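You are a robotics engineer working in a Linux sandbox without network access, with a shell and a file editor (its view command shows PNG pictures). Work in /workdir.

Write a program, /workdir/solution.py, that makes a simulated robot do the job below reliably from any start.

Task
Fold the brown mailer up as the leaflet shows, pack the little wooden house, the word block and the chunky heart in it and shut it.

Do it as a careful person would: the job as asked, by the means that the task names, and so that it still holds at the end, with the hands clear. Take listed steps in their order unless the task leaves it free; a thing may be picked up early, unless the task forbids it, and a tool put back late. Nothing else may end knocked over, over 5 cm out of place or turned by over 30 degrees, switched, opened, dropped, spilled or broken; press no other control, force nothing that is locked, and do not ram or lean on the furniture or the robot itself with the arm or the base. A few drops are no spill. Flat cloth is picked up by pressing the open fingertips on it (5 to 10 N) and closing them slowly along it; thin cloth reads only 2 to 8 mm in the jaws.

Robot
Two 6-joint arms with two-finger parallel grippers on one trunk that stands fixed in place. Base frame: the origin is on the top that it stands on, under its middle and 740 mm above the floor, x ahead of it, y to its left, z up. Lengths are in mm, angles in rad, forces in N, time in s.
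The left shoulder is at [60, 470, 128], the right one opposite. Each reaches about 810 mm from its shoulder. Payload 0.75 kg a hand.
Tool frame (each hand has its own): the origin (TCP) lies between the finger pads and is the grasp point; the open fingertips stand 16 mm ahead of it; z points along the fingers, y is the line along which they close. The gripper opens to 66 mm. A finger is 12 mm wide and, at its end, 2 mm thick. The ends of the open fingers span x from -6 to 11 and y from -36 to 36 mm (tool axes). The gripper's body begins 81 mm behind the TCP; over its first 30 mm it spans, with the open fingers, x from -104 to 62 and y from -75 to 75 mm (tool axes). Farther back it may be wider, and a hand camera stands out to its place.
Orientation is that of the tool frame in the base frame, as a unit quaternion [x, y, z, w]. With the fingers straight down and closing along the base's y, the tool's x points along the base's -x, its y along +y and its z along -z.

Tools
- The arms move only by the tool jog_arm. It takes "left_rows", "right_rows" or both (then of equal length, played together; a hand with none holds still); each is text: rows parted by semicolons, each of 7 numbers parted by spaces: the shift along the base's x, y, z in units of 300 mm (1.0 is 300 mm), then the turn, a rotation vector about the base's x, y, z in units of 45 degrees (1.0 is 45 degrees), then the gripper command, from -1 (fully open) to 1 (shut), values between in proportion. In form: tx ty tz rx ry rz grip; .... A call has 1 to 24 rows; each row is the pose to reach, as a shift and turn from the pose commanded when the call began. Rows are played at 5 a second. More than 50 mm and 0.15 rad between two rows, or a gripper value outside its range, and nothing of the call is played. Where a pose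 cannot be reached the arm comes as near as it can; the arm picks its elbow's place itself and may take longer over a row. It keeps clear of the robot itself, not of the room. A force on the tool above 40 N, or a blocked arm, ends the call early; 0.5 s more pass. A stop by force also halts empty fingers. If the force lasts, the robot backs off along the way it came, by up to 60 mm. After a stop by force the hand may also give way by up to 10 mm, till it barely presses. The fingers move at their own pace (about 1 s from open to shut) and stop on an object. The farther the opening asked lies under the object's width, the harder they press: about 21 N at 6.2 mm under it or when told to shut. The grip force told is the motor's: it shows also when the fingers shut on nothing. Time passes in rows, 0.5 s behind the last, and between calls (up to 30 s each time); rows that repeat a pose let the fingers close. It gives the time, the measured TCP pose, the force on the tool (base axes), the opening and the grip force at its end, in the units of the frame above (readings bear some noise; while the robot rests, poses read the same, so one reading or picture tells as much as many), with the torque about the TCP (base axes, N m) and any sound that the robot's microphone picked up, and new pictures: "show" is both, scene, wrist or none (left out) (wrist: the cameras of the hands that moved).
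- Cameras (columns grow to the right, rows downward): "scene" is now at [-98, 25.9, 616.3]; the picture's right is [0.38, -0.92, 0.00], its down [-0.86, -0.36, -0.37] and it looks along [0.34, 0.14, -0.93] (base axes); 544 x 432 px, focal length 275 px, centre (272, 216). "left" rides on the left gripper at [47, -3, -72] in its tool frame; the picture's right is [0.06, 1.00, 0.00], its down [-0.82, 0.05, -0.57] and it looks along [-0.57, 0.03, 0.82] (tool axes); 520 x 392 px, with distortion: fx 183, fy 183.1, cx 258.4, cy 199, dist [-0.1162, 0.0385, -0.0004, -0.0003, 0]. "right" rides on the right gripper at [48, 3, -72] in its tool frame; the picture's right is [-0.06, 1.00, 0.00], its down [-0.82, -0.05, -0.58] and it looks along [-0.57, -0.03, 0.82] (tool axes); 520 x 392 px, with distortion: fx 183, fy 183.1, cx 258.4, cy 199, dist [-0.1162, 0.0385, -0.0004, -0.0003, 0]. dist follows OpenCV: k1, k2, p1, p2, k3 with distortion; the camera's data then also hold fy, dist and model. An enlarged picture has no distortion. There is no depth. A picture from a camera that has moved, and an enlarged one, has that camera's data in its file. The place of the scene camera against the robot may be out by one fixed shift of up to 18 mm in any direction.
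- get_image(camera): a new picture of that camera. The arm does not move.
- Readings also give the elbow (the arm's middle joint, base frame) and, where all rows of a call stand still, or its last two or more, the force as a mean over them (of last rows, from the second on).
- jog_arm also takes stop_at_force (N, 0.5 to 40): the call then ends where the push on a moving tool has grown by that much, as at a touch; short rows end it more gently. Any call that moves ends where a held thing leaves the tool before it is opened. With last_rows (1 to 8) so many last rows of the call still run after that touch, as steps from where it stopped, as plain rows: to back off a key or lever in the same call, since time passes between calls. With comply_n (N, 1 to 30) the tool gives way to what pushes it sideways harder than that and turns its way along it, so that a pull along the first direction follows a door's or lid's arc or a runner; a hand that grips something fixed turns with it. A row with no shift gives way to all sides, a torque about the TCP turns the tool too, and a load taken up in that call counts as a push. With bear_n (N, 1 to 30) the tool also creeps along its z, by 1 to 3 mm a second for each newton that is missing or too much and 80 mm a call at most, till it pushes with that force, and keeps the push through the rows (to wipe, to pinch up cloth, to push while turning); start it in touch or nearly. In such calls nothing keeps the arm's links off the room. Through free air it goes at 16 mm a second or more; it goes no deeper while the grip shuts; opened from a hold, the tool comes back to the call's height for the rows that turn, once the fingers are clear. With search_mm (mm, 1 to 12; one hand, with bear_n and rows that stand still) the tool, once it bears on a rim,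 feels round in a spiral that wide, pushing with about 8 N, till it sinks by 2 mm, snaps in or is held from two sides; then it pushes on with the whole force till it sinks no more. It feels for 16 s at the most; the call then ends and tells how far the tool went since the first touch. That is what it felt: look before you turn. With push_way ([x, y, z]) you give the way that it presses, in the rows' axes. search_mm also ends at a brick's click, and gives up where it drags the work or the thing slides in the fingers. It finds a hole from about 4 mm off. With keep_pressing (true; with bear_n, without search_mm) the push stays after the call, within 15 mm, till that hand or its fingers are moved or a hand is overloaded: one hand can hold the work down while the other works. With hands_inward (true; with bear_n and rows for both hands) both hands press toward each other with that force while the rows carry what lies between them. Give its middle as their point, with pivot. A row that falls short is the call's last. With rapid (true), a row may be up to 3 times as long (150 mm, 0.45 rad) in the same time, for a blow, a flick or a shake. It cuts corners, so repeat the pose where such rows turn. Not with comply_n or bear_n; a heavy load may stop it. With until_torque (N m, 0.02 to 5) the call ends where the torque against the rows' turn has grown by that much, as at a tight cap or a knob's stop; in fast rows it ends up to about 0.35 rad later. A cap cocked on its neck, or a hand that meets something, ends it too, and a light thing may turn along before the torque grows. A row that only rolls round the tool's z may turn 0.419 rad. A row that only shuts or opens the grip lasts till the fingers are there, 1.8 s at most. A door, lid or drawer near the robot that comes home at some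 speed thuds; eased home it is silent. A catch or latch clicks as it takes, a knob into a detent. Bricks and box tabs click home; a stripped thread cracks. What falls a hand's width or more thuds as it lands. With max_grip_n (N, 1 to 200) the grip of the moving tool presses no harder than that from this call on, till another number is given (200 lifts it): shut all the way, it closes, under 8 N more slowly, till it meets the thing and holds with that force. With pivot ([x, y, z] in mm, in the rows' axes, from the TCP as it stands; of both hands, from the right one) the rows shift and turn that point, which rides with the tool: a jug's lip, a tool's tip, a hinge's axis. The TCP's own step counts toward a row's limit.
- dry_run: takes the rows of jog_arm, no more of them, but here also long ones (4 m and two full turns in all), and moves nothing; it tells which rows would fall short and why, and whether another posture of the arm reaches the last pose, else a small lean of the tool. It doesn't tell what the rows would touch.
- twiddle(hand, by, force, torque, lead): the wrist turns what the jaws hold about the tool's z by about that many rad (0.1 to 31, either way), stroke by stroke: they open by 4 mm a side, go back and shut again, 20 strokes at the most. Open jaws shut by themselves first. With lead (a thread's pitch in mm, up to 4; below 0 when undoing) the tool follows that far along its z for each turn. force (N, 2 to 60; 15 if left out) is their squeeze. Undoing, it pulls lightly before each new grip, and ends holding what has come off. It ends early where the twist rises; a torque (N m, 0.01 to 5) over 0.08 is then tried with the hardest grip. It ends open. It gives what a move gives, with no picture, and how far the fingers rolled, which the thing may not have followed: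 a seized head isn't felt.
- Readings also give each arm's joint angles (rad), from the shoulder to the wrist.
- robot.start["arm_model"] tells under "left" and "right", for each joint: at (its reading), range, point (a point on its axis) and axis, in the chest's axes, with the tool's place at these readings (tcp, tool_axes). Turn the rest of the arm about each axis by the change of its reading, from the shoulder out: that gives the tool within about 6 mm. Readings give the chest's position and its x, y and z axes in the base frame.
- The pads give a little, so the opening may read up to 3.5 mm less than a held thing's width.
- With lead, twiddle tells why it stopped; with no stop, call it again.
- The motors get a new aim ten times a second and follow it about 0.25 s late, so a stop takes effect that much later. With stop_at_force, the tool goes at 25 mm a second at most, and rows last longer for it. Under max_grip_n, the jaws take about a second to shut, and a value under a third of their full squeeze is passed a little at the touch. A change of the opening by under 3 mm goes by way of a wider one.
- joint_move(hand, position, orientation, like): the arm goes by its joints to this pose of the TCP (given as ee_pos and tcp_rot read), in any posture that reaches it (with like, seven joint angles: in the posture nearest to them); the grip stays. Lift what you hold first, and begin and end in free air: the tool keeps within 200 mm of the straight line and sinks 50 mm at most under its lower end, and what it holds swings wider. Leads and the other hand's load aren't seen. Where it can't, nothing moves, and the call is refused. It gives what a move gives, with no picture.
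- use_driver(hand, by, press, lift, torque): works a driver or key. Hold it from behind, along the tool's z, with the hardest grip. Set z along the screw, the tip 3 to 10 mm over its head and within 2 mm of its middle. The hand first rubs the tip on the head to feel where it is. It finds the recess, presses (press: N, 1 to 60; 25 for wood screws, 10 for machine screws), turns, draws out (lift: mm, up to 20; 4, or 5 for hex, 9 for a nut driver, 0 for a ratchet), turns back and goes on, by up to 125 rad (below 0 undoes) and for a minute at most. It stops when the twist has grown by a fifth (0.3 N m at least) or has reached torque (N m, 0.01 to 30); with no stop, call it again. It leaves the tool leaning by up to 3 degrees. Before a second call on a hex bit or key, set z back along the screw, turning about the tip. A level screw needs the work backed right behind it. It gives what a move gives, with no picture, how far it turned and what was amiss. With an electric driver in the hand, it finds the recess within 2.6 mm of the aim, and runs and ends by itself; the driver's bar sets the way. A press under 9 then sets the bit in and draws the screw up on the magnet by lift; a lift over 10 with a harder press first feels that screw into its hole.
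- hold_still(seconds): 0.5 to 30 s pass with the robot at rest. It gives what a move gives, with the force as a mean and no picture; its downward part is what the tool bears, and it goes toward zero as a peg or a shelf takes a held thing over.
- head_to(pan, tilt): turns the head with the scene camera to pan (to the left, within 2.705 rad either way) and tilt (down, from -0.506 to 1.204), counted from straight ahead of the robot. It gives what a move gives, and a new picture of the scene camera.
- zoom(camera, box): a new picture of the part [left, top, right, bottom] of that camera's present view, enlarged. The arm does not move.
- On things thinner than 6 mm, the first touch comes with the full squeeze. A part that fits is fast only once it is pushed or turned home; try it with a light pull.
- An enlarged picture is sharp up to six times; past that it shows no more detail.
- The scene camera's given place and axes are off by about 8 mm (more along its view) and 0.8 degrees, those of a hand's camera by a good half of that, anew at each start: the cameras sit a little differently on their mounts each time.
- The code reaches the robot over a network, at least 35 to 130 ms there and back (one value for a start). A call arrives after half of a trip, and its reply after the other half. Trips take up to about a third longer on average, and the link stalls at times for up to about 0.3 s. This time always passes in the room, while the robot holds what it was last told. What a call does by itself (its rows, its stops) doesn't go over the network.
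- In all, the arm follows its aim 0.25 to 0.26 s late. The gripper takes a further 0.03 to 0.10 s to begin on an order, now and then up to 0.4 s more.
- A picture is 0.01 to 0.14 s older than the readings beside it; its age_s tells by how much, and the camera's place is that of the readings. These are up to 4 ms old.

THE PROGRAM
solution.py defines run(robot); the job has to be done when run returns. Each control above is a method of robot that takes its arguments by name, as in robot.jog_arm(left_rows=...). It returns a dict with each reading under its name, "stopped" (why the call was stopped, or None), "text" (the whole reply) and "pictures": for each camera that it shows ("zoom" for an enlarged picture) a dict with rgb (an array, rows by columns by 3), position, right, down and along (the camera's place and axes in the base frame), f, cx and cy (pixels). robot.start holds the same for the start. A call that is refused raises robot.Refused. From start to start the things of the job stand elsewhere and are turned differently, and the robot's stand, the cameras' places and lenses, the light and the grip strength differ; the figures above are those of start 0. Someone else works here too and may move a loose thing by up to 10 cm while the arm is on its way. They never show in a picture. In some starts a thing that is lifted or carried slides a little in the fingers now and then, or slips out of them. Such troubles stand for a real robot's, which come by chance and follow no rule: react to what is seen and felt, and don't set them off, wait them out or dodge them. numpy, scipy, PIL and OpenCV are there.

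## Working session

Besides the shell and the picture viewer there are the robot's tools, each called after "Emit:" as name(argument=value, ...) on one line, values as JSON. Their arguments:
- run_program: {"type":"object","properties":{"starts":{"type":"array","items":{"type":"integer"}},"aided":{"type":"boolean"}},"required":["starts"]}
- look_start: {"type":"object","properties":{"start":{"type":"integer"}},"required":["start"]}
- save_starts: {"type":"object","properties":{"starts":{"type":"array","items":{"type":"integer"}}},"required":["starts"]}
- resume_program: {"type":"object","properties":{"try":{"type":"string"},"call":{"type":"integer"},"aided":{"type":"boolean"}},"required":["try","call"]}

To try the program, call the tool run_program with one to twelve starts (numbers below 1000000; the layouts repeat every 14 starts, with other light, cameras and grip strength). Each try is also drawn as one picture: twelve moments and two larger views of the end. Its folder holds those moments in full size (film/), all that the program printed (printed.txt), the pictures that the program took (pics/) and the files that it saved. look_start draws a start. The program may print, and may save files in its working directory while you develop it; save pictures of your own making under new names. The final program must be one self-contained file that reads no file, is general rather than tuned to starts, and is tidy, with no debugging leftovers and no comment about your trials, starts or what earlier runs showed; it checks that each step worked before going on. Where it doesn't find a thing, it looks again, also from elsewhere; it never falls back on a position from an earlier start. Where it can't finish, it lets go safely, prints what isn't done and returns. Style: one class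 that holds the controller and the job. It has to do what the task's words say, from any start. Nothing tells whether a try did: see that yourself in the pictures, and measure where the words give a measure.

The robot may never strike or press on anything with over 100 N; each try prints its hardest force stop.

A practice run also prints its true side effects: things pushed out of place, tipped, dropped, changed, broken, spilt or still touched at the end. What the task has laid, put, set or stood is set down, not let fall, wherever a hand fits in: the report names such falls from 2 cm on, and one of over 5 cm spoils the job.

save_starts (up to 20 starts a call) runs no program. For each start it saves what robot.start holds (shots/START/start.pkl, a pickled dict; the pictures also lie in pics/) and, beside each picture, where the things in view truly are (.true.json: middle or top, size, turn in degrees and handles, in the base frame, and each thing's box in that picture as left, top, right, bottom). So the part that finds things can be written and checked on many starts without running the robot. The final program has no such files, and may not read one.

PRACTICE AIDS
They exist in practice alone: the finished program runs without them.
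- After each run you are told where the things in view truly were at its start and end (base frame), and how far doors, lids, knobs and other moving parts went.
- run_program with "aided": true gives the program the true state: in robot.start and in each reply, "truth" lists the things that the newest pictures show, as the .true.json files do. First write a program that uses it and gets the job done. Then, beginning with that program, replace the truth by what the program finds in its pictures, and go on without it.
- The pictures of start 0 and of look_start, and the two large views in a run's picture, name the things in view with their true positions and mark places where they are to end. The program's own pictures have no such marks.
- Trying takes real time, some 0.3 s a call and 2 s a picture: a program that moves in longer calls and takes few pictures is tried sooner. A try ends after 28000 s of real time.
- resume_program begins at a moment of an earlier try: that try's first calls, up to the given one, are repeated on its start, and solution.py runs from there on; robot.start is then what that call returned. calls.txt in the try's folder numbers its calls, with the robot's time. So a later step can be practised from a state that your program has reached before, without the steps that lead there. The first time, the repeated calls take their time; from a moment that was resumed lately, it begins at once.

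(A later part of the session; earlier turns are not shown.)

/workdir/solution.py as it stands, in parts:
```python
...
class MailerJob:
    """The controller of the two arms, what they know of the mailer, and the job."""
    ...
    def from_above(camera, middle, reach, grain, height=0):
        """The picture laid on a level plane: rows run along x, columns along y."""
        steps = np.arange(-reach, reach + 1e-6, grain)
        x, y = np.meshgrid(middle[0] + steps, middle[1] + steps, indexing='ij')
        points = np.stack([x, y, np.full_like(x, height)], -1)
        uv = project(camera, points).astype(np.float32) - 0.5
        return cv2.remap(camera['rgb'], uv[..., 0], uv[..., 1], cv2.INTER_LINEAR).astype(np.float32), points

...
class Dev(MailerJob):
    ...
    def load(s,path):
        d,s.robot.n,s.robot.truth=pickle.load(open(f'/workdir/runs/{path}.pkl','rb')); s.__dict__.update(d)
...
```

Emit:
run_program(starts=[0,1,3,4,6,7,10,12], aided=true)

```text
start 0: the program ran to its end; ended at 237 s after 102 calls; force stops 0; side effects: none; picture: runs/054_start0/film.png
truly, at the start (base frame, mm): brown mailer middle [147.0, -43.0, 2.0], turned 81.0 degrees; little wooden house middle [105.0, 301.0, 13.0], turned 0.0 degrees; brown mailer inside top [143.0, -43.0, 3.0], turned 81.0 degrees; word block middle [185.0, 310.0, 13.0], turned -89.0 degrees; chunky heart middle [25.0, 293.0, 13.0], turned -76.0 degrees; order tray middle [105.0, 301.0, 8.0], turned -84.0 degrees; brown mailer left front ear middle [208.0, -165.0, 2.0], turned to -0.0 degrees (shut 90.0, open 0.0); brown mailer left inner wall middle [118.0, -224.0, 2.0], turned to 0.0 degrees (shut 90.0, open 0.0); brown mailer left wall top middle [123.0, -193.0, 2.0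], turned to 0.0 degrees (shut 90.0, open 0.0)
truly, at the end (base frame, mm): brown mailer middle [147.0, -43.0, 2.0], turned 81.0 degrees; little wooden house middle [105.0, 301.0, 13.0], turned 0.0 degrees; brown mailer inside top [143.0, -43.0, 3.0], turned 81.0 degrees; word block middle [185.0, 310.0, 13.0], turned -89.0 degrees; chunky heart middle [50.0, 309.0, 13.0], turned -78.0 degrees; order tray middle [105.0, 301.0, 8.0], turned -84.0 degrees; brown mailer left inner wall middle [118.0, -224.0, 2.0], turned to 0.0 degrees (shut 90.0, open 0.0); brown mailer left front ear middle [208.0, -165.0, 2.0], turned to -0.0 degrees (shut 90.0, open 0.0); brown mailer left wall top middle [123.0, -193.0, 2.0], turned to 0.0 degrees (shut 90.0, open 0.0); brown mailer right inner wall middle [176.0, 137.0, 2.0], turned to 0.0 degrees (shut 90.0, open 0.0); brown mailer left outer wall middle [128.0, -161.0, 2.0], turned to -0.0 degrees (shut 90.0, open 0.0); brown mailer right wall top middle [171.0, 106.0, 2.0], turned to 0.0 degrees (shut 90.0, open 0.0); brown mailer right outer wall middle [166.0, 75.0, 2.0], turned to -0.0 degrees (shut 90.0, open 0.0); brown mailer right front ear middle [243.0, 53.0, 2.0], turned to -0.0 degrees (shut 90.0, open 0.0); brown mailer front wall middle [227.0, -56.0, 2.0], turned to 0.0 degrees (shut 90.0, open 0.0); brown mailer left back ear middle [51.0, -139.0, 2.0], turned to 0.0 degrees (shut 90.0, open 0.0)
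truly, parts that move: brown mailer left front ear turns from 90 (shut) to 0 (open) degrees: -0 at the start, -0 to -0 on the way, -0 at the end; brown mailer left inner wall turns from 90 (shut) to 0 (open) degrees: 0 at the start, 0 to 0 on the way, 0 at the end; brown mailer left wall top turns from 90 (shut) to 0 (open) degrees: 0 at the start, 0 to 0 on the way, 0 at the end; brown mailer right inner wall turns from 90 (shut) to 0 (open) degrees: 0 at the start, 0 to 0 on the way, 0 at the end; brown mailer right wall top turns from 90 (shut) to 0 (open) degrees: 0 at the start, 0 to 0 on the way, 0 at the end; brown mailer right outer wall turns from 90 (shut) to 0 (open) degrees: -0 at the start, -0 to -0 on the way, -0 at the end; brown mailer right front ear turns from 90 (shut) to 0 (open) degrees: -0 at the start, -0 to -0 on the way, -0 at the end; brown mailer right back ear turns from 90 (shut) to 0 (open) degrees: 0 at the start, 0 to 0 on the way, 0 at the end
[('s', 456), ('l', 289), ('l', 246), ('l', 246), ('l', 179), ('l', 308), ('l', 207), ('l', 223), ('r', 310), ('r', 266), ('r', 222), ('r', 184), ('r', 250), ('r', 236), ('r', 213)]
[0.3 0.4 0.4 0.3 0.5 0.5 0.4 0.6 0.4 0.5 0.5 0.6 0.5 0.6 0.4]
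#70 cal: moved [ 0.6 -4.4] 0.0 TRUE 
gauge [-4.5  0.1  0. ] -0.04287447032631765
little wooden house [np.float64(0.16), np.float64(5.32)] [ 81.  -9. 128.  -3.  81.  -8.]
    l tip [325.7  91.4  36.7] err [0.4 0.1 0.2] F [-1.3 -0.2  3.3] w 66.2 q [ 80  -7 137  -3  68  -9]
[64.3, 445.5, 431.9]
word block [np.float64(0.17), np.float64(1.44)] [ 64.  -6. 125.  -8.  80. -22.]
    l tip [347.9  13.6  37. ] err [ 0.9 -0.   0.5] F [-0.8 -0.   2.6] w 66.2 q [ 62  -4 133  -8  67 -23]
[78.2, 434.7, 430.5]
chunky heart [np.float64(0.19), np.float64(4.48)] [ 92.  -9. 127.   6.  81.  14.]
    l tip [305.5 166.9  37.3] err [ 0.4 -0.   0.8] F [-0.1 -1.1  2.8] w 66.2 q [ 93  -6 136   8  68  13]
[59.0, 443.8, 434.2]
moved {'little wooden house': [0.0, 0.0, 0.0], 'word block': [0.0, 0.0, 0.0], 'chunky heart': [25.0, 16.0, 0.0]}

start 1: the program ran to its end; ended at 224 s after 99 calls; force stops 0; side effects: none; picture: runs/054_start1/film.png
truly, at the start (base frame, mm): brown mailer middle [250.0, -113.0, 2.0], turned 86.0 degrees; little wooden house middle [217.0, 333.0, 13.0], turned -3.0 degrees; brown mailer inside top [246.0, -112.0, 3.0], turned 86.0 degrees; word block middle [297.0, 337.0, 13.0], turned -92.0 degrees; chunky heart middle [136.0, 329.0, 13.0], turned -79.0 degrees; order tray middle [217.0, 333.0, 8.0], turned -87.0 degrees; brown mailer left inner wall middle [237.0, -295.0, 2.0], turned to 0.0 degrees (shut 90.0, open 0.0); brown mailer left front ear middle [321.0, -228.0, 2.0], turned to -0.0 degrees (shut 90.0, open 0.0); brown mailer left wall top middle [239.0, -264.0, 2.0], turned to 0.0 degrees (shut 90.0, open 0.0); brown mailer left outer wall middle [241.0, -232.0, 2.0], turned to -0.0 degrees (shut 90.0, open 0.0); brown mailer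 right inner wall middle [262.0, 69.0, 2.0], turned to 0.0 degrees (shut 90.0, open 0.0); brown mailer left back ear middle [162.0, -217.0, 2.0], turned to 0.0 degrees (shut 90.0, open 0.0); brown mailer front wall middle [330.0, -118.0, 2.0], turned to 0.0 degrees (shut 90.0, open 0.0); brown mailer right wall top middle [260.0, 38.0, 2.0], turned to 0.0 degrees (shut 90.0, open 0.0); brown mailer right front ear middle [337.0, -8.0, 2.0], turned to -0.0 degrees (shut 90.0, open 0.0); brown mailer right outer wall middle [258.0, 6.0, 2.0], turned to -0.0 degrees (shut 90.0, open 0.0)
truly, at the end (base frame, mm): brown mailer middle [250.0, -113.0, 2.0], turned 86.0 degrees; little wooden house middle [217.0, 333.0, 13.0], turned -3.0 degrees; brown mailer inside top [246.0, -112.0, 3.0], turned 86.0 degrees; word block middle [297.0, 337.0, 13.0], turned -92.0 degrees; chunky heart middle [136.0, 329.0, 13.0], turned -79.0 degrees; order tray middle [217.0, 333.0, 8.0], turned -87.0 degrees; brown mailer left inner wall middle [237.0, -295.0, 2.0], turned to 0.0 degrees (shut 90.0, open 0.0); brown mailer left wall top middle [239.0, -264.0, 2.0], turned to 0.0 degrees (shut 90.0, open 0.0); brown mailer left outer wall middle [241.0, -232.0, 2.0], turned to -0.0 degrees (shut 90.0, open 0.0); brown mailer left front ear middle [321.0, -228.0, 2.0], turned to -0.0 degrees (shut 90.0, open 0.0); brown mailer left back ear middle [162.0, -217.0, 2.0], turned to 0.0 degrees (shut 90.0, open 0.0); brown mailer left lid wing middle [82.0, -201.0, 2.0], turned to 0.0 degrees (shut 90.0, open 0.0); brown mailer front wall middle [330.0, -118.0, 2.0], turned to 0.0 degrees (shut 90.0, open 0.0); brown mailer back wall middle [169.0, -107.0, 2.0], turned to -0.0 degrees (shut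 90.0, open 0.0); brown mailer right inner wall middle [262.0, 69.0, 2.0], turned to 0.0 degrees (shut 90.0, open 0.0); brown mailer lid middle [90.0, -102.0, 2.0], turned to -0.0 degrees (shut 90.0, open 0.0)
truly, parts that move: brown mailer left inner wall turns from 90 (shut) to 0 (open) degrees: 0 at the start, 0 to 0 on the way, 0 at the end; brown mailer left front ear turns from 90 (shut) to 0 (open) degrees: -0 at the start, -0 to -0 on the way, -0 at the end; brown mailer left wall top turns from 90 (shut) to 0 (open) degrees: 0 at the start, 0 to 0 on the way, 0 at the end; brown mailer left outer wall turns from 90 (shut) to 0 (open) degrees: -0 at the start, -0 to -0 on the way, -0 at the end; brown mailer right inner wall turns from 90 (shut) to 0 (open) degrees: 0 at the start, 0 to 0 on the way, 0 at the end; brown mailer left back ear turns from 90 (shut) to 0 (open) degrees: 0 at the start, 0 to 0 on the way, 0 at the end; brown mailer front wall turns from 90 (shut) to 0 (open) degrees: 0 at the start, 0 to 0 on the way, 0 at the end; brown mailer right wall top turns from 90 (shut) to 0 (open) degrees: 0 at the start, 0 to 0 on the way, 0 at the end
[('s', 413), ('l', 326), ('l', 255), ('l', 224), ('l', 264), ('l', 265), ('r', 263), ('r', 245), ('r', 266), ('r', 271), ('r', 182), ('r', 310), ('r', 224), ('r', 207)]
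[0.3 0.4 0.3 0.3 0.4 0.3 0.4 0.4 0.4 0.5 0.5 0.4 0.5 0.4]
#68 cal: moved [-0.3 -2.1] -0.3 TRUE 
gauge [-2.1  0.4  0. ] 0.2602970700706378
little wooden house [np.float64(0.17), np.float64(0.26)] [ 58.  -8. 126. -12.  78. -31.]
    l tip [434.1  59.2  36.6] err [ 0.4 -0.4  0.1] F [-0.7  0.4  2.9] w 65.7 q [ 56  -4 134 -15  66 -31]
[79.2, 441.4, 433.1]
word block [np.float64(0.19), np.float64(0.21)] [ 45.   1. 116. -15.  77. -42.]
    l tip [443.1 -20.   36.8] err [0.1 0.2 0.3] F [-0.8  0.4  3.5] w 65.7 q [ 43   4 123 -18  66 -41]
[119.1, 412.7, 423.7]
chunky heart [np.float64(0.16), np.float64(3.87)] [ 68. -12. 131.  -4.  81.  -9.]
    l tip [424.  138.1  36.9] err [-0.6  0.   0.4] F [0.9 1.2 3.1] w 65.7 q [ 68  -9 139  -6  69 -10]
[64.0, 456.4, 433.9]
moved {'little wooden house': [0.0, 0.0, 0.0], 'word block': [0.0, 0.0, 0.0], 'chunky heart': [0.0, 0.0, 0.0]}

start 3: the program ran to its end; ended at 246 s after 105 calls; force stops 0; side effects: none; picture: runs/054_start3/film.png
truly, at the start (base frame, mm): brown mailer middle [168.0, -125.0, 2.0], turned 101.0 degrees; little wooden house middle [112.0, 300.0, 13.0], turned 159.0 degrees; brown mailer inside top [164.0, -125.0, 3.0], turned 101.0 degrees; word block middle [35.0, 320.0, 13.0], turned 70.0 degrees; chunky heart middle [190.0, 280.0, 13.0], turned 83.0 degrees; brown mailer left inner wall middle [202.0, -304.0, 2.0], turned to 0.0 degrees (shut 90.0, open 0.0); brown mailer left wall top middle [196.0, -273.0, 2.0], turned to 0.0 degrees (shut 90.0, open 0.0); order tray middle [112.0, 300.0, 8.0], turned 75.0 degrees; brown mailer left front ear middle [266.0, -218.0, 2.0], turned to -0.0 degrees (shut 90.0, open 0.0); brown mailer left outer wall middle [190.0, -242.0, 2.0],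 turned to -0.0 degrees (shut 90.0, open 0.0); brown mailer left back ear middle [110.0, -248.0, 2.0], turned to 0.0 degrees (shut 90.0, open 0.0); brown mailer front wall middle [247.0, -110.0, 2.0], turned to 0.0 degrees (shut 90.0, open 0.0)
truly, at the end (base frame, mm): brown mailer middle [168.0, -125.0, 2.0], turned 101.0 degrees; little wooden house middle [112.0, 300.0, 13.0], turned 160.0 degrees; brown mailer inside top [164.0, -125.0, 3.0], turned 101.0 degrees; word block middle [55.0, 298.0, 13.0], turned 73.0 degrees; chunky heart middle [190.0, 280.0, 13.0], turned 84.0 degrees; brown mailer left inner wall middle [202.0, -304.0, 2.0], turned to 0.0 degrees (shut 90.0, open 0.0); brown mailer left wall top middle [196.0, -273.0, 2.0], turned to 0.0 degrees (shut 90.0, open 0.0); brown mailer left outer wall middle [190.0, -242.0, 2.0], turned to -0.0 degrees (shut 90.0, open 0.0); brown mailer left front ear middle [266.0, -218.0, 2.0], turned to -0.0 degrees (shut 90.0, open 0.0); order tray middle [112.0, 300.0, 8.0], turned 76.0 degrees; brown mailer left back ear middle [110.0, -248.0, 2.0], turned to 0.0 degrees (shut 90.0, open 0.0); brown mailer front wall middle [247.0, -110.0, 2.0], turned to 0.0 degrees (shut 90.0, open 0.0); brown mailer left lid wing middle [28.0, -253.0, 2.0], turned to 0.0 degrees (shut 90.0, open 0.0); brown mailer back wall middle [88.0, -140.0, 2.0], turned to -0.0 degrees (shut 90.0, open 0.0); brown mailer lid middle [10.0, -154.0, 2.0], turned to -0.0 degrees (shut 90.0, open 0.0); brown mailer right inner wall middle [134.0, 55.0, 2.0], turned to 0.0 degrees (shut 90.0, open 0.0)
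truly, parts that move: brown mailer left inner wall turns from 90 (shut) to 0 (open) degrees: 0 at the start, 0 to 0 on the way, 0 at the end; brown mailer left wall top turns from 90 (shut) to 0 (open) degrees: 0 at the start, 0 to 0 on the way, 0 at the end; brown mailer left front ear turns from 90 (shut) to 0 (open) degrees: -0 at the start, -0 to -0 on the way, -0 at the end; brown mailer left outer wall turns from 90 (shut) to 0 (open) degrees: -0 at the start, -0 to -0 on the way, -0 at the end; brown mailer left back ear turns from 90 (shut) to 0 (open) degrees: 0 at the start, 0 to 0 on the way, 0 at the end; brown mailer front wall turns from 90 (shut) to 0 (open) degrees: 0 at the start, 0 to 0 on the way, 0 at the end; brown mailer right inner wall turns from 90 (shut) to 0 (open) degrees: 0 at the start, 0 to 0 on the way, 0 at the end; brown mailer right wall top turns from 90 (shut) to 0 (open) degrees: 0 at the start, 0 to 0 on the way, 0 at the end
[('s', 403), ('l', 224), ('l', 253), ('l', 219), ('l', 185), ('l', 200), ('l', 246), ('l', 258), ('r', 191), ('r', 253), ('r', 217), ('r', 255), ('r', 301), ('r', 183), ('r', 166)]
[0.3 0.5 0.4 0.3 0.4 0.4 0.3 0.5 0.5 0.3 0.3 0.4 0.5 0.4 0.4]
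#71 cal: moved [ 0.7 -4.2] -0.1 TRUE 
gauge [-4.  -1.5  0. ] 0.0785879521105163
little wooden house [np.float64(3.05), np.float64(0.17)] [ 87. -11. 129.  -8.  80. -22.]
    l tip [421.3 -24.5  35.9] err [ 0.2 -1.2 -0.6] F [-1.5  0.5  2.9] w 66.0 q [ 85  -7 138 -12  67 -22]
[61.7, 450.8, 432.8]
word block [np.float64(7.39), np.float64(0.17)] [104. -13. 132.  -2.  82.  -6.]
    l tip [454.9  46.5  36.8] err [ 0.  -2.1  0.3] F [-1.   0.8  3.4] w 66.0 q [103 -10 141  -5  69  -6]
[62.9, 466.5, 432.3]
chunky heart [np.float64(1.24), np.float64(0.18)] [ 68.  -2. 120. -10.  80. -26.]
    l tip [386.7 -98.4  37.1] err [ 0.5 -0.2  0.6] F [-1.3  0.3  2.4] w 66.0 q [ 67   1 128 -13  68 -25]
[87.1, 411.4, 429.8]
moved {'little wooden house': [0.0, 0.0, 0.0], 'word block': [20.0, -22.0, 0.0], 'chunky heart': [0.0, 0.0, 0.0]}

start 4: the program ran to its end; ended at 243 s after 106 calls; force stops 0; side effects: none; picture: runs/054_start4/film.png
truly, at the start (base frame, mm): brown mailer middle [210.0, -47.0, 2.0], turned 83.0 degrees; little wooden house middle [73.0, 295.0, 13.0], turned -14.0 degrees; brown mailer inside top [206.0, -47.0, 3.0], turned 83.0 degrees; word block middle [153.0, 283.0, 13.0], turned -103.0 degrees; chunky heart middle [-7.0, 306.0, 13.0], turned -90.0 degrees; order tray middle [73.0, 295.0, 8.0], turned -98.0 degrees; brown mailer left inner wall middle [189.0, -228.0, 2.0], turned to 0.0 degrees (shut 90.0, open 0.0); brown mailer left front ear middle [276.0, -166.0, 2.0], turned to -0.0 degrees (shut 90.0, open 0.0); brown mailer left wall top middle [192.0, -197.0, 2.0], turned to 0.0 degrees (shut 90.0, open 0.0); brown mailer right inner wall middle [232.0, 134.0, 2.0], turned to 0.0 degrees (shut 90.0, open 0.0); brown mailer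 left outer wall middle [196.0, -166.0, 2.0], turned to -0.0 degrees (shut 90.0, open 0.0); brown mailer right wall top middle [228.0, 103.0, 2.0], turned to 0.0 degrees (shut 90.0, open 0.0); brown mailer right outer wall middle [224.0, 72.0, 2.0], turned to -0.0 degrees (shut 90.0, open 0.0)
truly, at the end (base frame, mm): brown mailer middle [210.0, -47.0, 2.0], turned 83.0 degrees; little wooden house middle [73.0, 295.0, 13.0], turned -14.0 degrees; brown mailer inside top [206.0, -47.0, 3.0], turned 83.0 degrees; word block middle [153.0, 283.0, 13.0], turned -103.0 degrees; chunky heart middle [-7.0, 306.0, 13.0], turned -90.0 degrees; brown mailer left inner wall middle [189.0, -228.0, 2.0], turned to 0.0 degrees (shut 90.0, open 0.0); brown mailer left wall top middle [192.0, -197.0, 2.0], turned to 0.0 degrees (shut 90.0, open 0.0); order tray middle [73.0, 295.0, 8.0], turned -98.0 degrees; brown mailer left front ear middle [276.0, -166.0, 2.0], turned to -0.0 degrees (shut 90.0, open 0.0); brown mailer left outer wall middle [196.0, -166.0, 2.0], turned to -0.0 degrees (shut 90.0, open 0.0); brown mailer right inner wall middle [232.0, 134.0, 2.0], turned to 0.0 degrees (shut 90.0, open 0.0); brown mailer right wall top middle [228.0, 103.0, 2.0], turned to 0.0 degrees (shut 90.0, open 0.0); brown mailer left back ear middle [118.0, -147.0, 2.0], turned to 0.0 degrees (shut 90.0, open 0.0); brown mailer right outer wall middle [224.0, 72.0, 2.0], turned to -0.0 degrees (shut 90.0, open 0.0); brown mailer right front ear middle [302.0, 53.0, 2.0], turned to -0.0 degrees (shut 90.0, open 0.0); brown mailer front wall middle [290.0, -57.0, 2.0], turned to 0.0 degrees (shut 90.0, open 0.0)
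truly, parts that move: brown mailer left inner wall turns from 90 (shut) to 0 (open) degrees: 0 at the start, 0 to 0 on the way, 0 at the end; brown mailer left front ear turns from 90 (shut) to 0 (open) degrees: -0 at the start, -0 to -0 on the way, -0 at the end; brown mailer left wall top turns from 90 (shut) to 0 (open) degrees: 0 at the start, 0 to 0 on the way, 0 at the end; brown mailer right inner wall turns from 90 (shut) to 0 (open) degrees: 0 at the start, 0 to 0 on the way, 0 at the end; brown mailer left outer wall turns from 90 (shut) to 0 (open) degrees: -0 at the start, -0 to -0 on the way, -0 at the end; brown mailer right wall top turns from 90 (shut) to 0 (open) degrees: 0 at the start, 0 to 0 on the way, 0 at the end; brown mailer right outer wall turns from 90 (shut) to 0 (open) degrees: -0 at the start, -0 to -0 on the way, -0 at the end; brown mailer right front ear turns from 90 (shut) to 0 (open) degrees: -0 at the start, -0 to -0 on the way, -0 at the end
[('s', 457), ('l', 298), ('l', 243), ('l', 197), ('l', 259), ('l', 233), ('l', 235), ('r', 328), ('r', 259), ('r', 231), ('r', 237), ('r', 178), ('r', 238), ('r', 249), ('r', 294)]
[0.3 0.4 0.6 0.9 0.8 0.6 0.6 0.5 0.5 0.4 0.6 1.2 0.8 0.4 0.6]
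#72 cal: moved [ 0.9 -7.4] 0.4 TRUE 
gauge [-7.5  0.1  0. ] -0.3916504766968657
little wooden house [np.float64(0.2), np.float64(5.62)] [ 92.  -9. 128.  -4.  81. -10.]
    l tip [314.3 170.9  37.1] err [-0.5 -1.1  0.6] F [-1.8  0.3  2.5] w 66.0 q [ 89  -8 137   1  68  -7]
[59.5, 448.5, 432.9]
word block [np.float64(0.17), np.float64(2.05)] [ 76.  -6. 124.  -9.  80. -24.]
    l tip [313.8  90.4  36.5] err [ 1.1 -0.6 -0. ] F [-1.5 -0.1  2.7] w 66.0 q [ 72  -4 133  -5  66 -21]
[72.7, 430.9, 432.3]
chunky heart [np.float64(0.21), np.float64(3.95)] [104.  -9. 128.   5.  81.  13.]
    l tip [315.7 251.5  36.4] err [-0.1  0.9 -0.1] F [-1.1 -0.8  2.7] w 66.0 q [103  -7 137  11  67  15]
[53.6, 450.0, 434.5]
moved {'little wooden house': [0.0, 0.0, 0.0], 'word block': [0.0, 0.0, 0.0], 'chunky heart': [0.0, 0.0, 0.0]}

start 6: the program ran to its end; ended at 257 s after 111 calls; force stops 0; side effects: none; picture: runs/054_start6/film.png
truly, at the start (base frame, mm): brown mailer middle [215.0, -33.0, 2.0], turned 95.0 degrees; little wooden house middle [74.0, 311.0, 13.0], turned 174.0 degrees; brown mailer inside top [211.0, -33.0, 3.0], turned 95.0 degrees; word block middle [-6.0, 311.0, 13.0], turned 85.0 degrees; chunky heart middle [154.0, 312.0, 13.0], turned 98.0 degrees; order tray middle [74.0, 311.0, 8.0], turned 90.0 degrees; brown mailer left inner wall middle [230.0, -215.0, 2.0], turned to 0.0 degrees (shut 90.0, open 0.0); brown mailer right inner wall middle [200.0, 149.0, 2.0], turned to 0.0 degrees (shut 90.0, open 0.0); brown mailer left wall top middle [228.0, -183.0, 2.0], turned to 0.0 degrees (shut 90.0, open 0.0); brown mailer left front ear middle [304.0, -136.0, 2.0], turned to -0.0 degrees (shut 90.0, open 0.0); brown mailer right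 wall top middle [203.0, 118.0, 2.0], turned to 0.0 degrees (shut 90.0, open 0.0); brown mailer left outer wall middle [225.0, -152.0, 2.0], turned to -0.0 degrees (shut 90.0, open 0.0); brown mailer right front ear middle [286.0, 84.0, 2.0], turned to -0.0 degrees (shut 90.0, open 0.0); brown mailer right outer wall middle [206.0, 87.0, 2.0], turned to -0.0 degrees (shut 90.0, open 0.0)
truly, at the end (base frame, mm): brown mailer middle [215.0, -33.0, 2.0], turned 95.0 degrees; little wooden house middle [74.0, 311.0, 13.0], turned 174.0 degrees; brown mailer inside top [211.0, -33.0, 3.0], turned 95.0 degrees; word block middle [-6.0, 311.0, 13.0], turned 85.0 degrees; chunky heart middle [154.0, 312.0, 13.0], turned 98.0 degrees; brown mailer left inner wall middle [230.0, -215.0, 2.0], turned to 0.0 degrees (shut 90.0, open 0.0); brown mailer left wall top middle [228.0, -183.0, 2.0], turned to 0.0 degrees (shut 90.0, open 0.0); order tray middle [74.0, 311.0, 8.0], turned 90.0 degrees; brown mailer left outer wall middle [225.0, -152.0, 2.0], turned to -0.0 degrees (shut 90.0, open 0.0); brown mailer right inner wall middle [200.0, 149.0, 2.0], turned to 0.0 degrees (shut 90.0, open 0.0); brown mailer left front ear middle [304.0, -136.0, 2.0], turned to -0.0 degrees (shut 90.0, open 0.0); brown mailer left back ear middle [145.0, -149.0, 2.0], turned to 0.0 degrees (shut 90.0, open 0.0); brown mailer right wall top middle [203.0, 118.0, 2.0], turned to 0.0 degrees (shut 90.0, open 0.0); brown mailer right front ear middle [286.0, 84.0, 2.0], turned to -0.0 degrees (shut 90.0, open 0.0); brown mailer right outer wall middle [206.0, 87.0, 2.0], turned to -0.0 degrees (shut 90.0, open 0.0); brown mailer left lid wing middle [63.0, -146.0, 2.0], turned to 0.0 degrees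 (shut 90.0, open 0.0)
truly, parts that move: brown mailer left inner wall turns from 90 (shut) to 0 (open) degrees: 0 at the start, 0 to 0 on the way, 0 at the end; brown mailer right inner wall turns from 90 (shut) to 0 (open) degrees: 0 at the start, 0 to 0 on the way, 0 at the end; brown mailer left wall top turns from 90 (shut) to 0 (open) degrees: 0 at the start, 0 to 0 on the way, 0 at the end; brown mailer left front ear turns from 90 (shut) to 0 (open) degrees: -0 at the start, -0 to -0 on the way, -0 at the end; brown mailer right wall top turns from 90 (shut) to 0 (open) degrees: 0 at the start, 0 to 0 on the way, 0 at the end; brown mailer left outer wall turns from 90 (shut) to 0 (open) degrees: -0 at the start, -0 to -0 on the way, -0 at the end; brown mailer right front ear turns from 90 (shut) to 0 (open) degrees: -0 at the start, -0 to -0 on the way, -0 at the end; brown mailer right outer wall turns from 90 (shut) to 0 (open) degrees: -0 at the start, -0 to -0 on the way, -0 at the end
[('s', 388), ('l', 276), ('l', 251), ('l', 217), ('l', 199), ('l', 267), ('l', 207), ('l', 208), ('r', 316), ('r', 249), ('r', 226), ('r', 201), ('r', 204), ('r', 288), ('r', 213), ('r', 225)]
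[0.3 0.4 0.5 0.4 0.4 0.4 0.4 0.6 0.4 0.3 0.4 0.4 0.4 0.4 0.4 0.5]
#75 cal: moved [-1.8 -1.2] 0.1 TRUE 
gauge [-1.3  1.7  0. ] -0.07621964916891542
little wooden house [np.float64(6.61), np.float64(0.17)] [ 89. -12. 130.  -2.  82.  -6.]
    l tip [344.8 112.8  37.6] err [ 0.9 -0.3  1.2] F [ 0.2 -0.4  2.5] w 65.9 q [ 88  -9 139  -1  70  -4]
[59.4, 457.5, 432.9]
word block [np.float64(4.46), np.float64(0.2)] [106. -10. 128.   4.  81.  10.]
    l tip [350.7 192.9  36.2] err [ 0.2  0.2 -0.3] F [-1.5 -1.   2.7] w 65.9 q [106  -6 137   6  70  12]
[52.5, 446.0, 434.3]
chunky heart [np.float64(3.14), np.float64(0.16)] [ 67.  -8. 127.  -5.  81. -13.]
    l tip [338.9  31.3  36.2] err [ 0.7  0.1 -0.3] F [-0.7 -0.7  2.4] w 65.9 q [ 65  -5 135  -4  70 -10]
[71.9, 439.2, 432.7]
moved {'little wooden house': [0.0, 0.0, 0.0], 'word block': [0.0, 0.0, 0.0], 'chunky heart': [0.0, 0.0, 0.0]}

start 7: the program ran to its end; ended at 255 s after 109 calls; force stops 0; side effects: none; picture: runs/054_start7/film.png
truly, at the start (base frame, mm): brown mailer middle [132.0, -144.0, 2.0], turned 78.0 degrees; little wooden house middle [83.0, 265.0, 13.0], turned -164.0 degrees; brown mailer inside top [128.0, -143.0, 3.0], turned 78.0 degrees; word block middle [8.0, 236.0, 13.0], turned 107.0 degrees; chunky heart middle [158.0, 296.0, 13.0], turned 120.0 degrees; brown mailer right front ear middle [233.0, -52.0, 2.0], turned to -0.0 degrees (shut 90.0, open 0.0); brown mailer right inner wall middle [170.0, 35.0, 2.0], turned to 0.0 degrees (shut 90.0, open 0.0); brown mailer right wall top middle [164.0, 4.0, 2.0], turned to 0.0 degrees (shut 90.0, open 0.0); brown mailer right outer wall middle [157.0, -27.0, 2.0], turned to -0.0 degrees (shut 90.0, open 0.0); brown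 mailer front wall middle [211.0, -160.0, 2.0], turned to 0.0 degrees (shut 90.0, open 0.0); brown mailer right back ear middle [77.0, -19.0, 2.0], turned to 0.0 degrees (shut 90.0, open 0.0); brown mailer back wall middle [53.0, -127.0, 2.0], turned to -0.0 degrees (shut 90.0, open 0.0); order tray middle [83.0, 265.0, 8.0], turned 112.0 degrees; brown mailer left front ear middle [187.0, -268.0, 2.0], turned to -0.0 degrees (shut 90.0, open 0.0); brown mailer left outer wall middle [108.0, -261.0, 2.0], turned to -0.0 degrees (shut 90.0, open 0.0); brown mailer lid middle [-25.0, -110.0, 2.0], turned to -0.0 degrees (shut 90.0, open 0.0)
truly, at the end (base frame, mm): brown mailer middle [132.0, -144.0, 2.0], turned 78.0 degrees; little wooden house middle [83.0, 265.0, 13.0], turned -164.0 degrees; brown mailer inside top [128.0, -143.0, 3.0], turned 78.0 degrees; word block middle [8.0, 236.0, 13.0], turned 107.0 degrees; chunky heart middle [158.0, 296.0, 13.0], turned 120.0 degrees; brown mailer left front ear middle [187.0, -268.0, 2.0], turned to -0.0 degrees (shut 90.0, open 0.0); brown mailer left inner wall middle [94.0, -322.0, 2.0], turned to 0.0 degrees (shut 90.0, open 0.0); brown mailer left wall top middle [101.0, -292.0, 2.0], turned to 0.0 degrees (shut 90.0, open 0.0); brown mailer left outer wall middle [108.0, -261.0, 2.0], turned to -0.0 degrees (shut 90.0, open 0.0); order tray middle [83.0, 265.0, 8.0], turned 112.0 degrees; brown mailer front wall middle [211.0, -160.0, 2.0], turned to 0.0 degrees (shut 90.0, open 0.0); brown mailer left back ear middle [32.0, -235.0, 2.0], turned to 0.0 degrees (shut 90.0, open 0.0); brown mailer right front ear middle [233.0, -52.0, 2.0], turned to -0.0 degrees (shut 90.0, open 0.0); brown mailer back wall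 middle [53.0, -127.0, 2.0], turned to -0.0 degrees (shut 90.0, open 0.0); brown mailer right inner wall middle [170.0, 35.0, 2.0], turned to 0.0 degrees (shut 90.0, open 0.0); brown mailer left lid wing middle [-46.0, -208.0, 2.0], turned to 0.0 degrees (shut 90.0, open 0.0)
truly, parts that move: brown mailer right front ear turns from 90 (shut) to 0 (open) degrees: -0 at the start, -0 to -0 on the way, -0 at the end; brown mailer right inner wall turns from 90 (shut) to 0 (open) degrees: 0 at the start, 0 to 0 on the way, 0 at the end; brown mailer right wall top turns from 90 (shut) to 0 (open) degrees: 0 at the start, 0 to 0 on the way, 0 at the end; brown mailer right outer wall turns from 90 (shut) to 0 (open) degrees: -0 at the start, -0 to -0 on the way, -0 at the end; brown mailer front wall turns from 90 (shut) to 0 (open) degrees: 0 at the start, 0 to 0 on the way, 0 at the end; brown mailer right back ear turns from 90 (shut) to 0 (open) degrees: 0 at the start, 0 to 0 on the way, 0 at the end; brown mailer back wall turns from 90 (shut) to 0 (open) degrees: -0 at the start, -0 to -0 on the way, -0 at the end; brown mailer left front ear turns from 90 (shut) to 0 (open) degrees: -0 at the start, -0 to -0 on the way, -0 at the end
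[('s', 369), ('l', 239), ('l', 237), ('l', 198), ('l', 179), ('l', 222), ('l', 231), ('l', 218), ('r', 180), ('r', 267), ('r', 188), ('r', 215), ('r', 266), ('r', 161), ('r', 139)]
[0.3 0.3 0.3 0.3 0.4 0.4 0.3 0.4 0.5 0.4 0.3 0.4 0.7 0.3 0.4]
#73 cal: moved [-1.5  2.1] -0.4 TRUE 
gauge [2.4 1.1 0. ] 0.38862326410131737
little wooden house [np.float64(5.39), np.float64(0.17)] [ 80.  -3. 121.   2.  82.   6.]
    l tip [381.7 127.1  37.9] err [-0.2 -1.   1.4] F [-0.7  0.2  2.6] w 66.1 q [ 81  -1 130   4  70  10]
[66.7, 415.9, 429.7]
word block [np.float64(2.68), np.float64(0.34)] [ 94.   1. 116.   7.  82.  19.]
    l tip [338.8 194.9  35.4] err [ 0.2 -0.8 -1.1] F [-0.3  0.3  2.6] w 66.1 q [ 95   3 125   9  69  22]
[53.4, 393.6, 424.0]
chunky heart [np.float64(1000.06), np.float64(0.16)] [ 60.  -4. 122.   0.  82.   0.]
    l tip [428.   58.7  37.3] err [-0.4 -0.3  0.8] F [ 0.4 -0.5  3. ] w 66.1 q [ 61  -2 131   1  70   5]
[84.5, 427.7, 430.7]
moved {'little wooden house': [0.0, 0.0, 0.0], 'word block': [0.0, 0.0, 0.0], 'chunky heart': [0.0, 0.0, 0.0]}

start 10: the program ran to its end; ended at 247 s after 107 calls; force stops 0; side effects: none; picture: runs/054_start10/film.png
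truly, at the start (base frame, mm): brown mailer middle [109.0, 121.0, 2.0], turned -86.0 degrees; little wooden house middle [258.0, -273.0, 13.0], turned 176.0 degrees; brown mailer inside top [113.0, 122.0, 3.0], turned -86.0 degrees; word block middle [178.0, -276.0, 13.0], turned 87.0 degrees; chunky heart middle [338.0, -269.0, 13.0], turned 100.0 degrees; brown mailer right lid wing middle [276.0, 32.0, 2.0], turned to 0.0 degrees (shut 90.0, open 0.0); brown mailer right back ear middle [196.0, 16.0, 2.0], turned to 0.0 degrees (shut 90.0, open 0.0); brown mailer lid middle [269.0, 132.0, 2.0], turned to -0.0 degrees (shut 90.0, open 0.0); brown mailer tuck flap middle [345.0, 137.0, 2.0], turned to -0.0 degrees (shut 90.0, open 0.0); mailer leaflet middle [497.0, 102.0, 133.0], turned -86.0 degrees; brown mailer back wall middle [190.0, 127.0, 2.0], turned to -0.0 degrees (shut 90.0, open 0.0); brown mailer right wall top middle [119.0, -30.0, 2.0], turned to 0.0 degrees (shut 90.0, open 0.0); brown mailer right outer wall middle [117.0, 2.0, 2.0], turned to -0.0 degrees (shut 90.0, open 0.0); brown mailer right inner wall middle [121.0, -61.0, 2.0], turned to 0.0 degrees (shut 90.0, open 0.0); brown mailer left lid wing middle [263.0, 232.0, 2.0], turned to 0.0 degrees (shut 90.0, open 0.0); brown mailer right front ear middle [37.0, 6.0, 2.0], turned to -0.0 degrees (shut 90.0, open 0.0)
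truly, at the end (base frame, mm): brown mailer middle [109.0, 121.0, 2.0], turned -86.0 degrees; little wooden house middle [258.0, -273.0, 13.0], turned 176.0 degrees; brown mailer inside top [113.0, 122.0, 3.0], turned -86.0 degrees; word block middle [178.0, -276.0, 13.0], turned 87.0 degrees; chunky heart middle [338.0, -269.0, 13.0], turned 100.0 degrees; order tray middle [258.0, -273.0, 8.0], turned 92.0 degrees; brown mailer left lid wing middle [263.0, 232.0, 2.0], turned to 0.0 degrees (shut 90.0, open 0.0); brown mailer left back ear middle [182.0, 237.0, 2.0], turned to 0.0 degrees (shut 90.0, open 0.0); brown mailer left inner wall middle [97.0, 304.0, 2.0], turned to 0.0 degrees (shut 90.0, open 0.0); brown mailer left wall top middle [99.0, 272.0, 2.0], turned to 0.0 degrees (shut 90.0, open 0.0); brown mailer left outer wall middle [102.0, 241.0, 2.0], turned to -0.0 degrees (shut 90.0, open 0.0); brown mailer lid middle [269.0, 132.0, 2.0], turned to -0.0 degrees (shut 90.0, open 0.0); brown mailer tuck flap middle [345.0, 137.0, 2.0], turned to -0.0 degrees (shut 90.0, open 0.0); brown mailer back wall middle [190.0, 127.0, 2.0], turned to -0.0 degrees (shut 90.0, open 0.0); brown mailer left front ear middle [23.0, 226.0, 2.0], turned to -0.0 degrees (shut 90.0, open 0.0); mailer leaflet middle [497.0, 102.0, 133.0], turned -86.0 degrees
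truly, parts that move: brown mailer right lid wing turns from 90 (shut) to 0 (open) degrees: 0 at the start, 0 to 0 on the way, 0 at the end; brown mailer right back ear turns from 90 (shut) to 0 (open) degrees: 0 at the start, 0 to 0 on the way, 0 at the end; brown mailer lid turns from 90 (shut) to 0 (open) degrees: -0 at the start, -0 to -0 on the way, -0 at the end; brown mailer tuck flap turns from 90 (shut) to 0 (open) degrees: -0 at the start, -0 to -0 on the way, -0 at the end; brown mailer back wall turns from 90 (shut) to 0 (open) degrees: -0 at the start, -0 to -0 on the way, -0 at the end; brown mailer right wall top turns from 90 (shut) to 0 (open) degrees: 0 at the start, 0 to 0 on the way, 0 at the end; brown mailer right outer wall turns from 90 (shut) to 0 (open) degrees: -0 at the start, -0 to -0 on the way, -0 at the end; brown mailer right inner wall turns from 90 (shut) to 0 (open) degrees: 0 at the start, 0 to 0 on the way, 0 at the end
[('s', 420), ('l', 264), ('l', 223), ('l', 180), ('l', 315), ('l', 221), ('l', 269), ('l', 148), ('l', 235), ('r', 270), ('r', 191), ('r', 222), ('r', 266), ('r', 183), ('r', 294)]
[0.3 0.4 0.5 0.5 0.4 0.5 0.4 0.7 0.4 0.5 0.6 0.6 0.6 0.6 0.5]
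#73 cal: moved [-0.5 -2.4] 0.1 TRUE 
gauge [ 2.4 -0.3  0. ] -0.10867693182670357
little wooden house [np.float64(0.2), np.float64(0.26)] [ 55.   6. 109. -10.  82. -28.]
    r tip [395.1 120.3  38.3] err [ 0.6 -0.1  1.8] F [-0.8  0.9  2.7] w 66.1 q [ 56   8 117 -16  71 -26]
[119.7, -384.3, 413.4]
word block [np.float64(0.18), np.float64(2.18)] [ 67.  -1. 119.  -7.  82. -18.]
    r tip [392.6  39.5  35.6] err [ 0.5 -0.7 -0.9] F [-1.7 -0.4  2.8] w 66.1 q [ 68   2 127 -13  70 -16]
[89.1, -406.6, 425.9]
chunky heart [np.float64(0.22), np.float64(0.21)] [ 19.  -2. 120.  23.  61.  88.]
    r tip [413.1 199.5  35.7] err [ 0.2 -0.7 -0.8] F [0.2 1.1 3.3] w 66.1 q [ 24   4 124  21  50  87]
[132.7, -436.4, 423.6]
moved {'little wooden house': [0.0, 0.0, 0.0], 'word block': [0.0, 0.0, 0.0], 'chunky heart': [0.0, 0.0, 0.0]}

start 12: the program ran to its end; ended at 250 s after 106 calls; force stops 0; side effects: none; picture: runs/054_start12/film.png
truly, at the start (base frame, mm): brown mailer middle [171.0, -74.0, 2.0], turned 107.0 degrees; little wooden house middle [74.0, 235.0, 13.0], turned -173.0 degrees; brown mailer inside top [167.0, -75.0, 3.0], turned 107.0 degrees; word block middle [-4.0, 217.0, 13.0], turned 98.0 degrees; chunky heart middle [153.0, 253.0, 13.0], turned 111.0 degrees; brown mailer left inner wall middle [224.0, -249.0, 2.0], turned to 0.0 degrees (shut 90.0, open 0.0); brown mailer left wall top middle [215.0, -219.0, 2.0], turned to 0.0 degrees (shut 90.0, open 0.0); brown mailer left front ear middle [279.0, -157.0, 2.0], turned to -0.0 degrees (shut 90.0, open 0.0); brown mailer left outer wall middle [206.0, -189.0, 2.0], turned to -0.0 degrees (shut 90.0, open 0.0); brown mailer left back ear middle [127.0, -203.0, 2.0], turned to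 0.0 degrees (shut 90.0, open 0.0)
truly, at the end (base frame, mm): brown mailer middle [171.0, -74.0, 2.0], turned 107.0 degrees; little wooden house middle [74.0, 235.0, 13.0], turned -173.0 degrees; brown mailer inside top [167.0, -75.0, 3.0], turned 107.0 degrees; word block middle [-4.0, 217.0, 13.0], turned 98.0 degrees; chunky heart middle [153.0, 253.0, 13.0], turned 111.0 degrees; brown mailer left inner wall middle [224.0, -249.0, 2.0], turned to 0.0 degrees (shut 90.0, open 0.0); brown mailer left wall top middle [215.0, -219.0, 2.0], turned to 0.0 degrees (shut 90.0, open 0.0); brown mailer left outer wall middle [206.0, -189.0, 2.0], turned to -0.0 degrees (shut 90.0, open 0.0); brown mailer left front ear middle [279.0, -157.0, 2.0], turned to -0.0 degrees (shut 90.0, open 0.0); brown mailer left back ear middle [127.0, -203.0, 2.0], turned to 0.0 degrees (shut 90.0, open 0.0); order tray middle [74.0, 235.0, 8.0], turned 103.0 degrees; brown mailer left lid wing middle [46.0, -217.0, 2.0], turned to 0.0 degrees (shut 90.0, open 0.0); brown mailer right inner wall middle [118.0, 101.0, 2.0], turned to 0.0 degrees (shut 90.0, open 0.0); brown mailer right front ear middle [215.0, 55.0, 2.0], turned to -0.0 degrees (shut 90.0, open 0.0); brown mailer front wall middle [248.0, -51.0, 2.0], turned to -0.0 degrees (shut 90.0, open 0.0); brown mailer back wall middle [93.0, -98.0, 2.0], turned to -0.0 degrees (shut 90.0, open 0.0)
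truly, parts that move: brown mailer left inner wall turns from 90 (shut) to 0 (open) degrees: 0 at the start, 0 to 0 on the way, 0 at the end; brown mailer left wall top turns from 90 (shut) to 0 (open) degrees: 0 at the start, 0 to 0 on the way, 0 at the end; brown mailer left front ear turns from 90 (shut) to 0 (open) degrees: -0 at the start, -0 to -0 on the way, -0 at the end; brown mailer left outer wall turns from 90 (shut) to 0 (open) degrees: -0 at the start, -0 to -0 on the way, -0 at the end; brown mailer left back ear turns from 90 (shut) to 0 (open) degrees: 0 at the start, 0 to 0 on the way, 0 at the end; brown mailer right inner wall turns from 90 (shut) to 0 (open) degrees: 0 at the start, 0 to 0 on the way, 0 at the end; brown mailer right front ear turns from 90 (shut) to 0 (open) degrees: -0 at the start, -0 to -0 on the way, -0 at the end; brown mailer right wall top turns from 90 (shut) to 0 (open) degrees: 0 at the start, 0 to 0 on the way, 0 at the end
[('s', 378), ('l', 227), ('l', 272), ('l', 207), ('l', 220), ('l', 209), ('l', 208), ('l', 163), ('r', 199), ('r', 204), ('r', 208), ('r', 170), ('r', 277), ('r', 170), ('r', 122)]
[0.3 0.4 0.5 0.5 0.6 0.5 0.7 0.5 0.4 0.5 0.4 0.4 0.5 0.5 0.5]
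#71 cal: moved [-1.1  0.3] -0.1 TRUE 
gauge [0.  1.1 0. ] 0.052135225898286126
little wooden house [np.float64(4.26), np.float64(0.23)] [ 86.   2. 115.   1.  83.   2.]
    l tip [312.9   4.1  36.5] err [-1.5 -1.2  0. ] F [-0.2 -0.4  2.9] w 66.2 q [ 84   3 124   6  72  -4]
[67.0, 393.2, 426.6]
word block [np.float64(2.37), np.float64(1.08)] [ 98.   5. 111.   5.  84.  14.]
    route left 1.17/118:table@0 2.31/118:table@0 1.16/118:table@0 1.18/118:table@0 2.97/112:table@0 1.19/114:table@0 3.76/108:table@0 1.16/118:table@0 1.17/118:table@0
    l tip [319.8  83.8  34.8] err [ 0.2 -1.3 -1.6] F [-1.4 -0.3  1.2] w 66.2 q [ 97   7 120  11  73   8]
[50.5, 378.1, 420.1]
    route left 1.17/118:table@0 2.31/118:table@0 1.16/118:table@0 1.18/118:table@0 2.96/112:table@0 1.19/114:table@0 3.76/108:table@0 1.16/118:table@0 1.17/118:table@0
chunky heart [np.float64(1000.06), np.float64(0.18)] [ 67.   2. 115.  -1.  83.  -1.]
    l tip [308.7 -78.1  35.8] err [ 0.1 -0.6 -0.7] F [-0.6  0.6  3.1] w 66.2 q [ 66   4 124   4  73  -8]
[93.8, 400.0, 426.3]
moved {'little wooden house': [0.0, 0.0, 0.0], 'word block': [0.0, 0.0, 0.0], 'chunky heart': [0.0, 0.0, 0.0]}
```

```bash
cd /workdir
python3 - <<'E'
import pickle,numpy as np,cv2
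import solution as S
rows=[]
for i in (0,3,4,7,10):
    cams,th,th2,place,g,tray=pickle.load(open(f'runs/054_start{i}/things.pkl','rb'))
    tiles=[]
    for k,t in th2.items():
        for cam in (cams['tray'],cams[k]):
            p=t['centre'] if cam is not cams['tray'] else th[k]['centre']
            rgb,_=S.MailerJob.from_above(cam,p,48,0.4,21)
            im=np.ascontiguousarray(rgb[::-1,::-1].astype(np.uint8)); cv2.drawMarker(im,(120,120),(255,0,0),0,8); tiles.append(im)
    rows.append(np.hstack(tiles))
cv2.imwrite('v/a.png',np.vstack(rows)[...,::-1])
E
```

```text
(no output)
```

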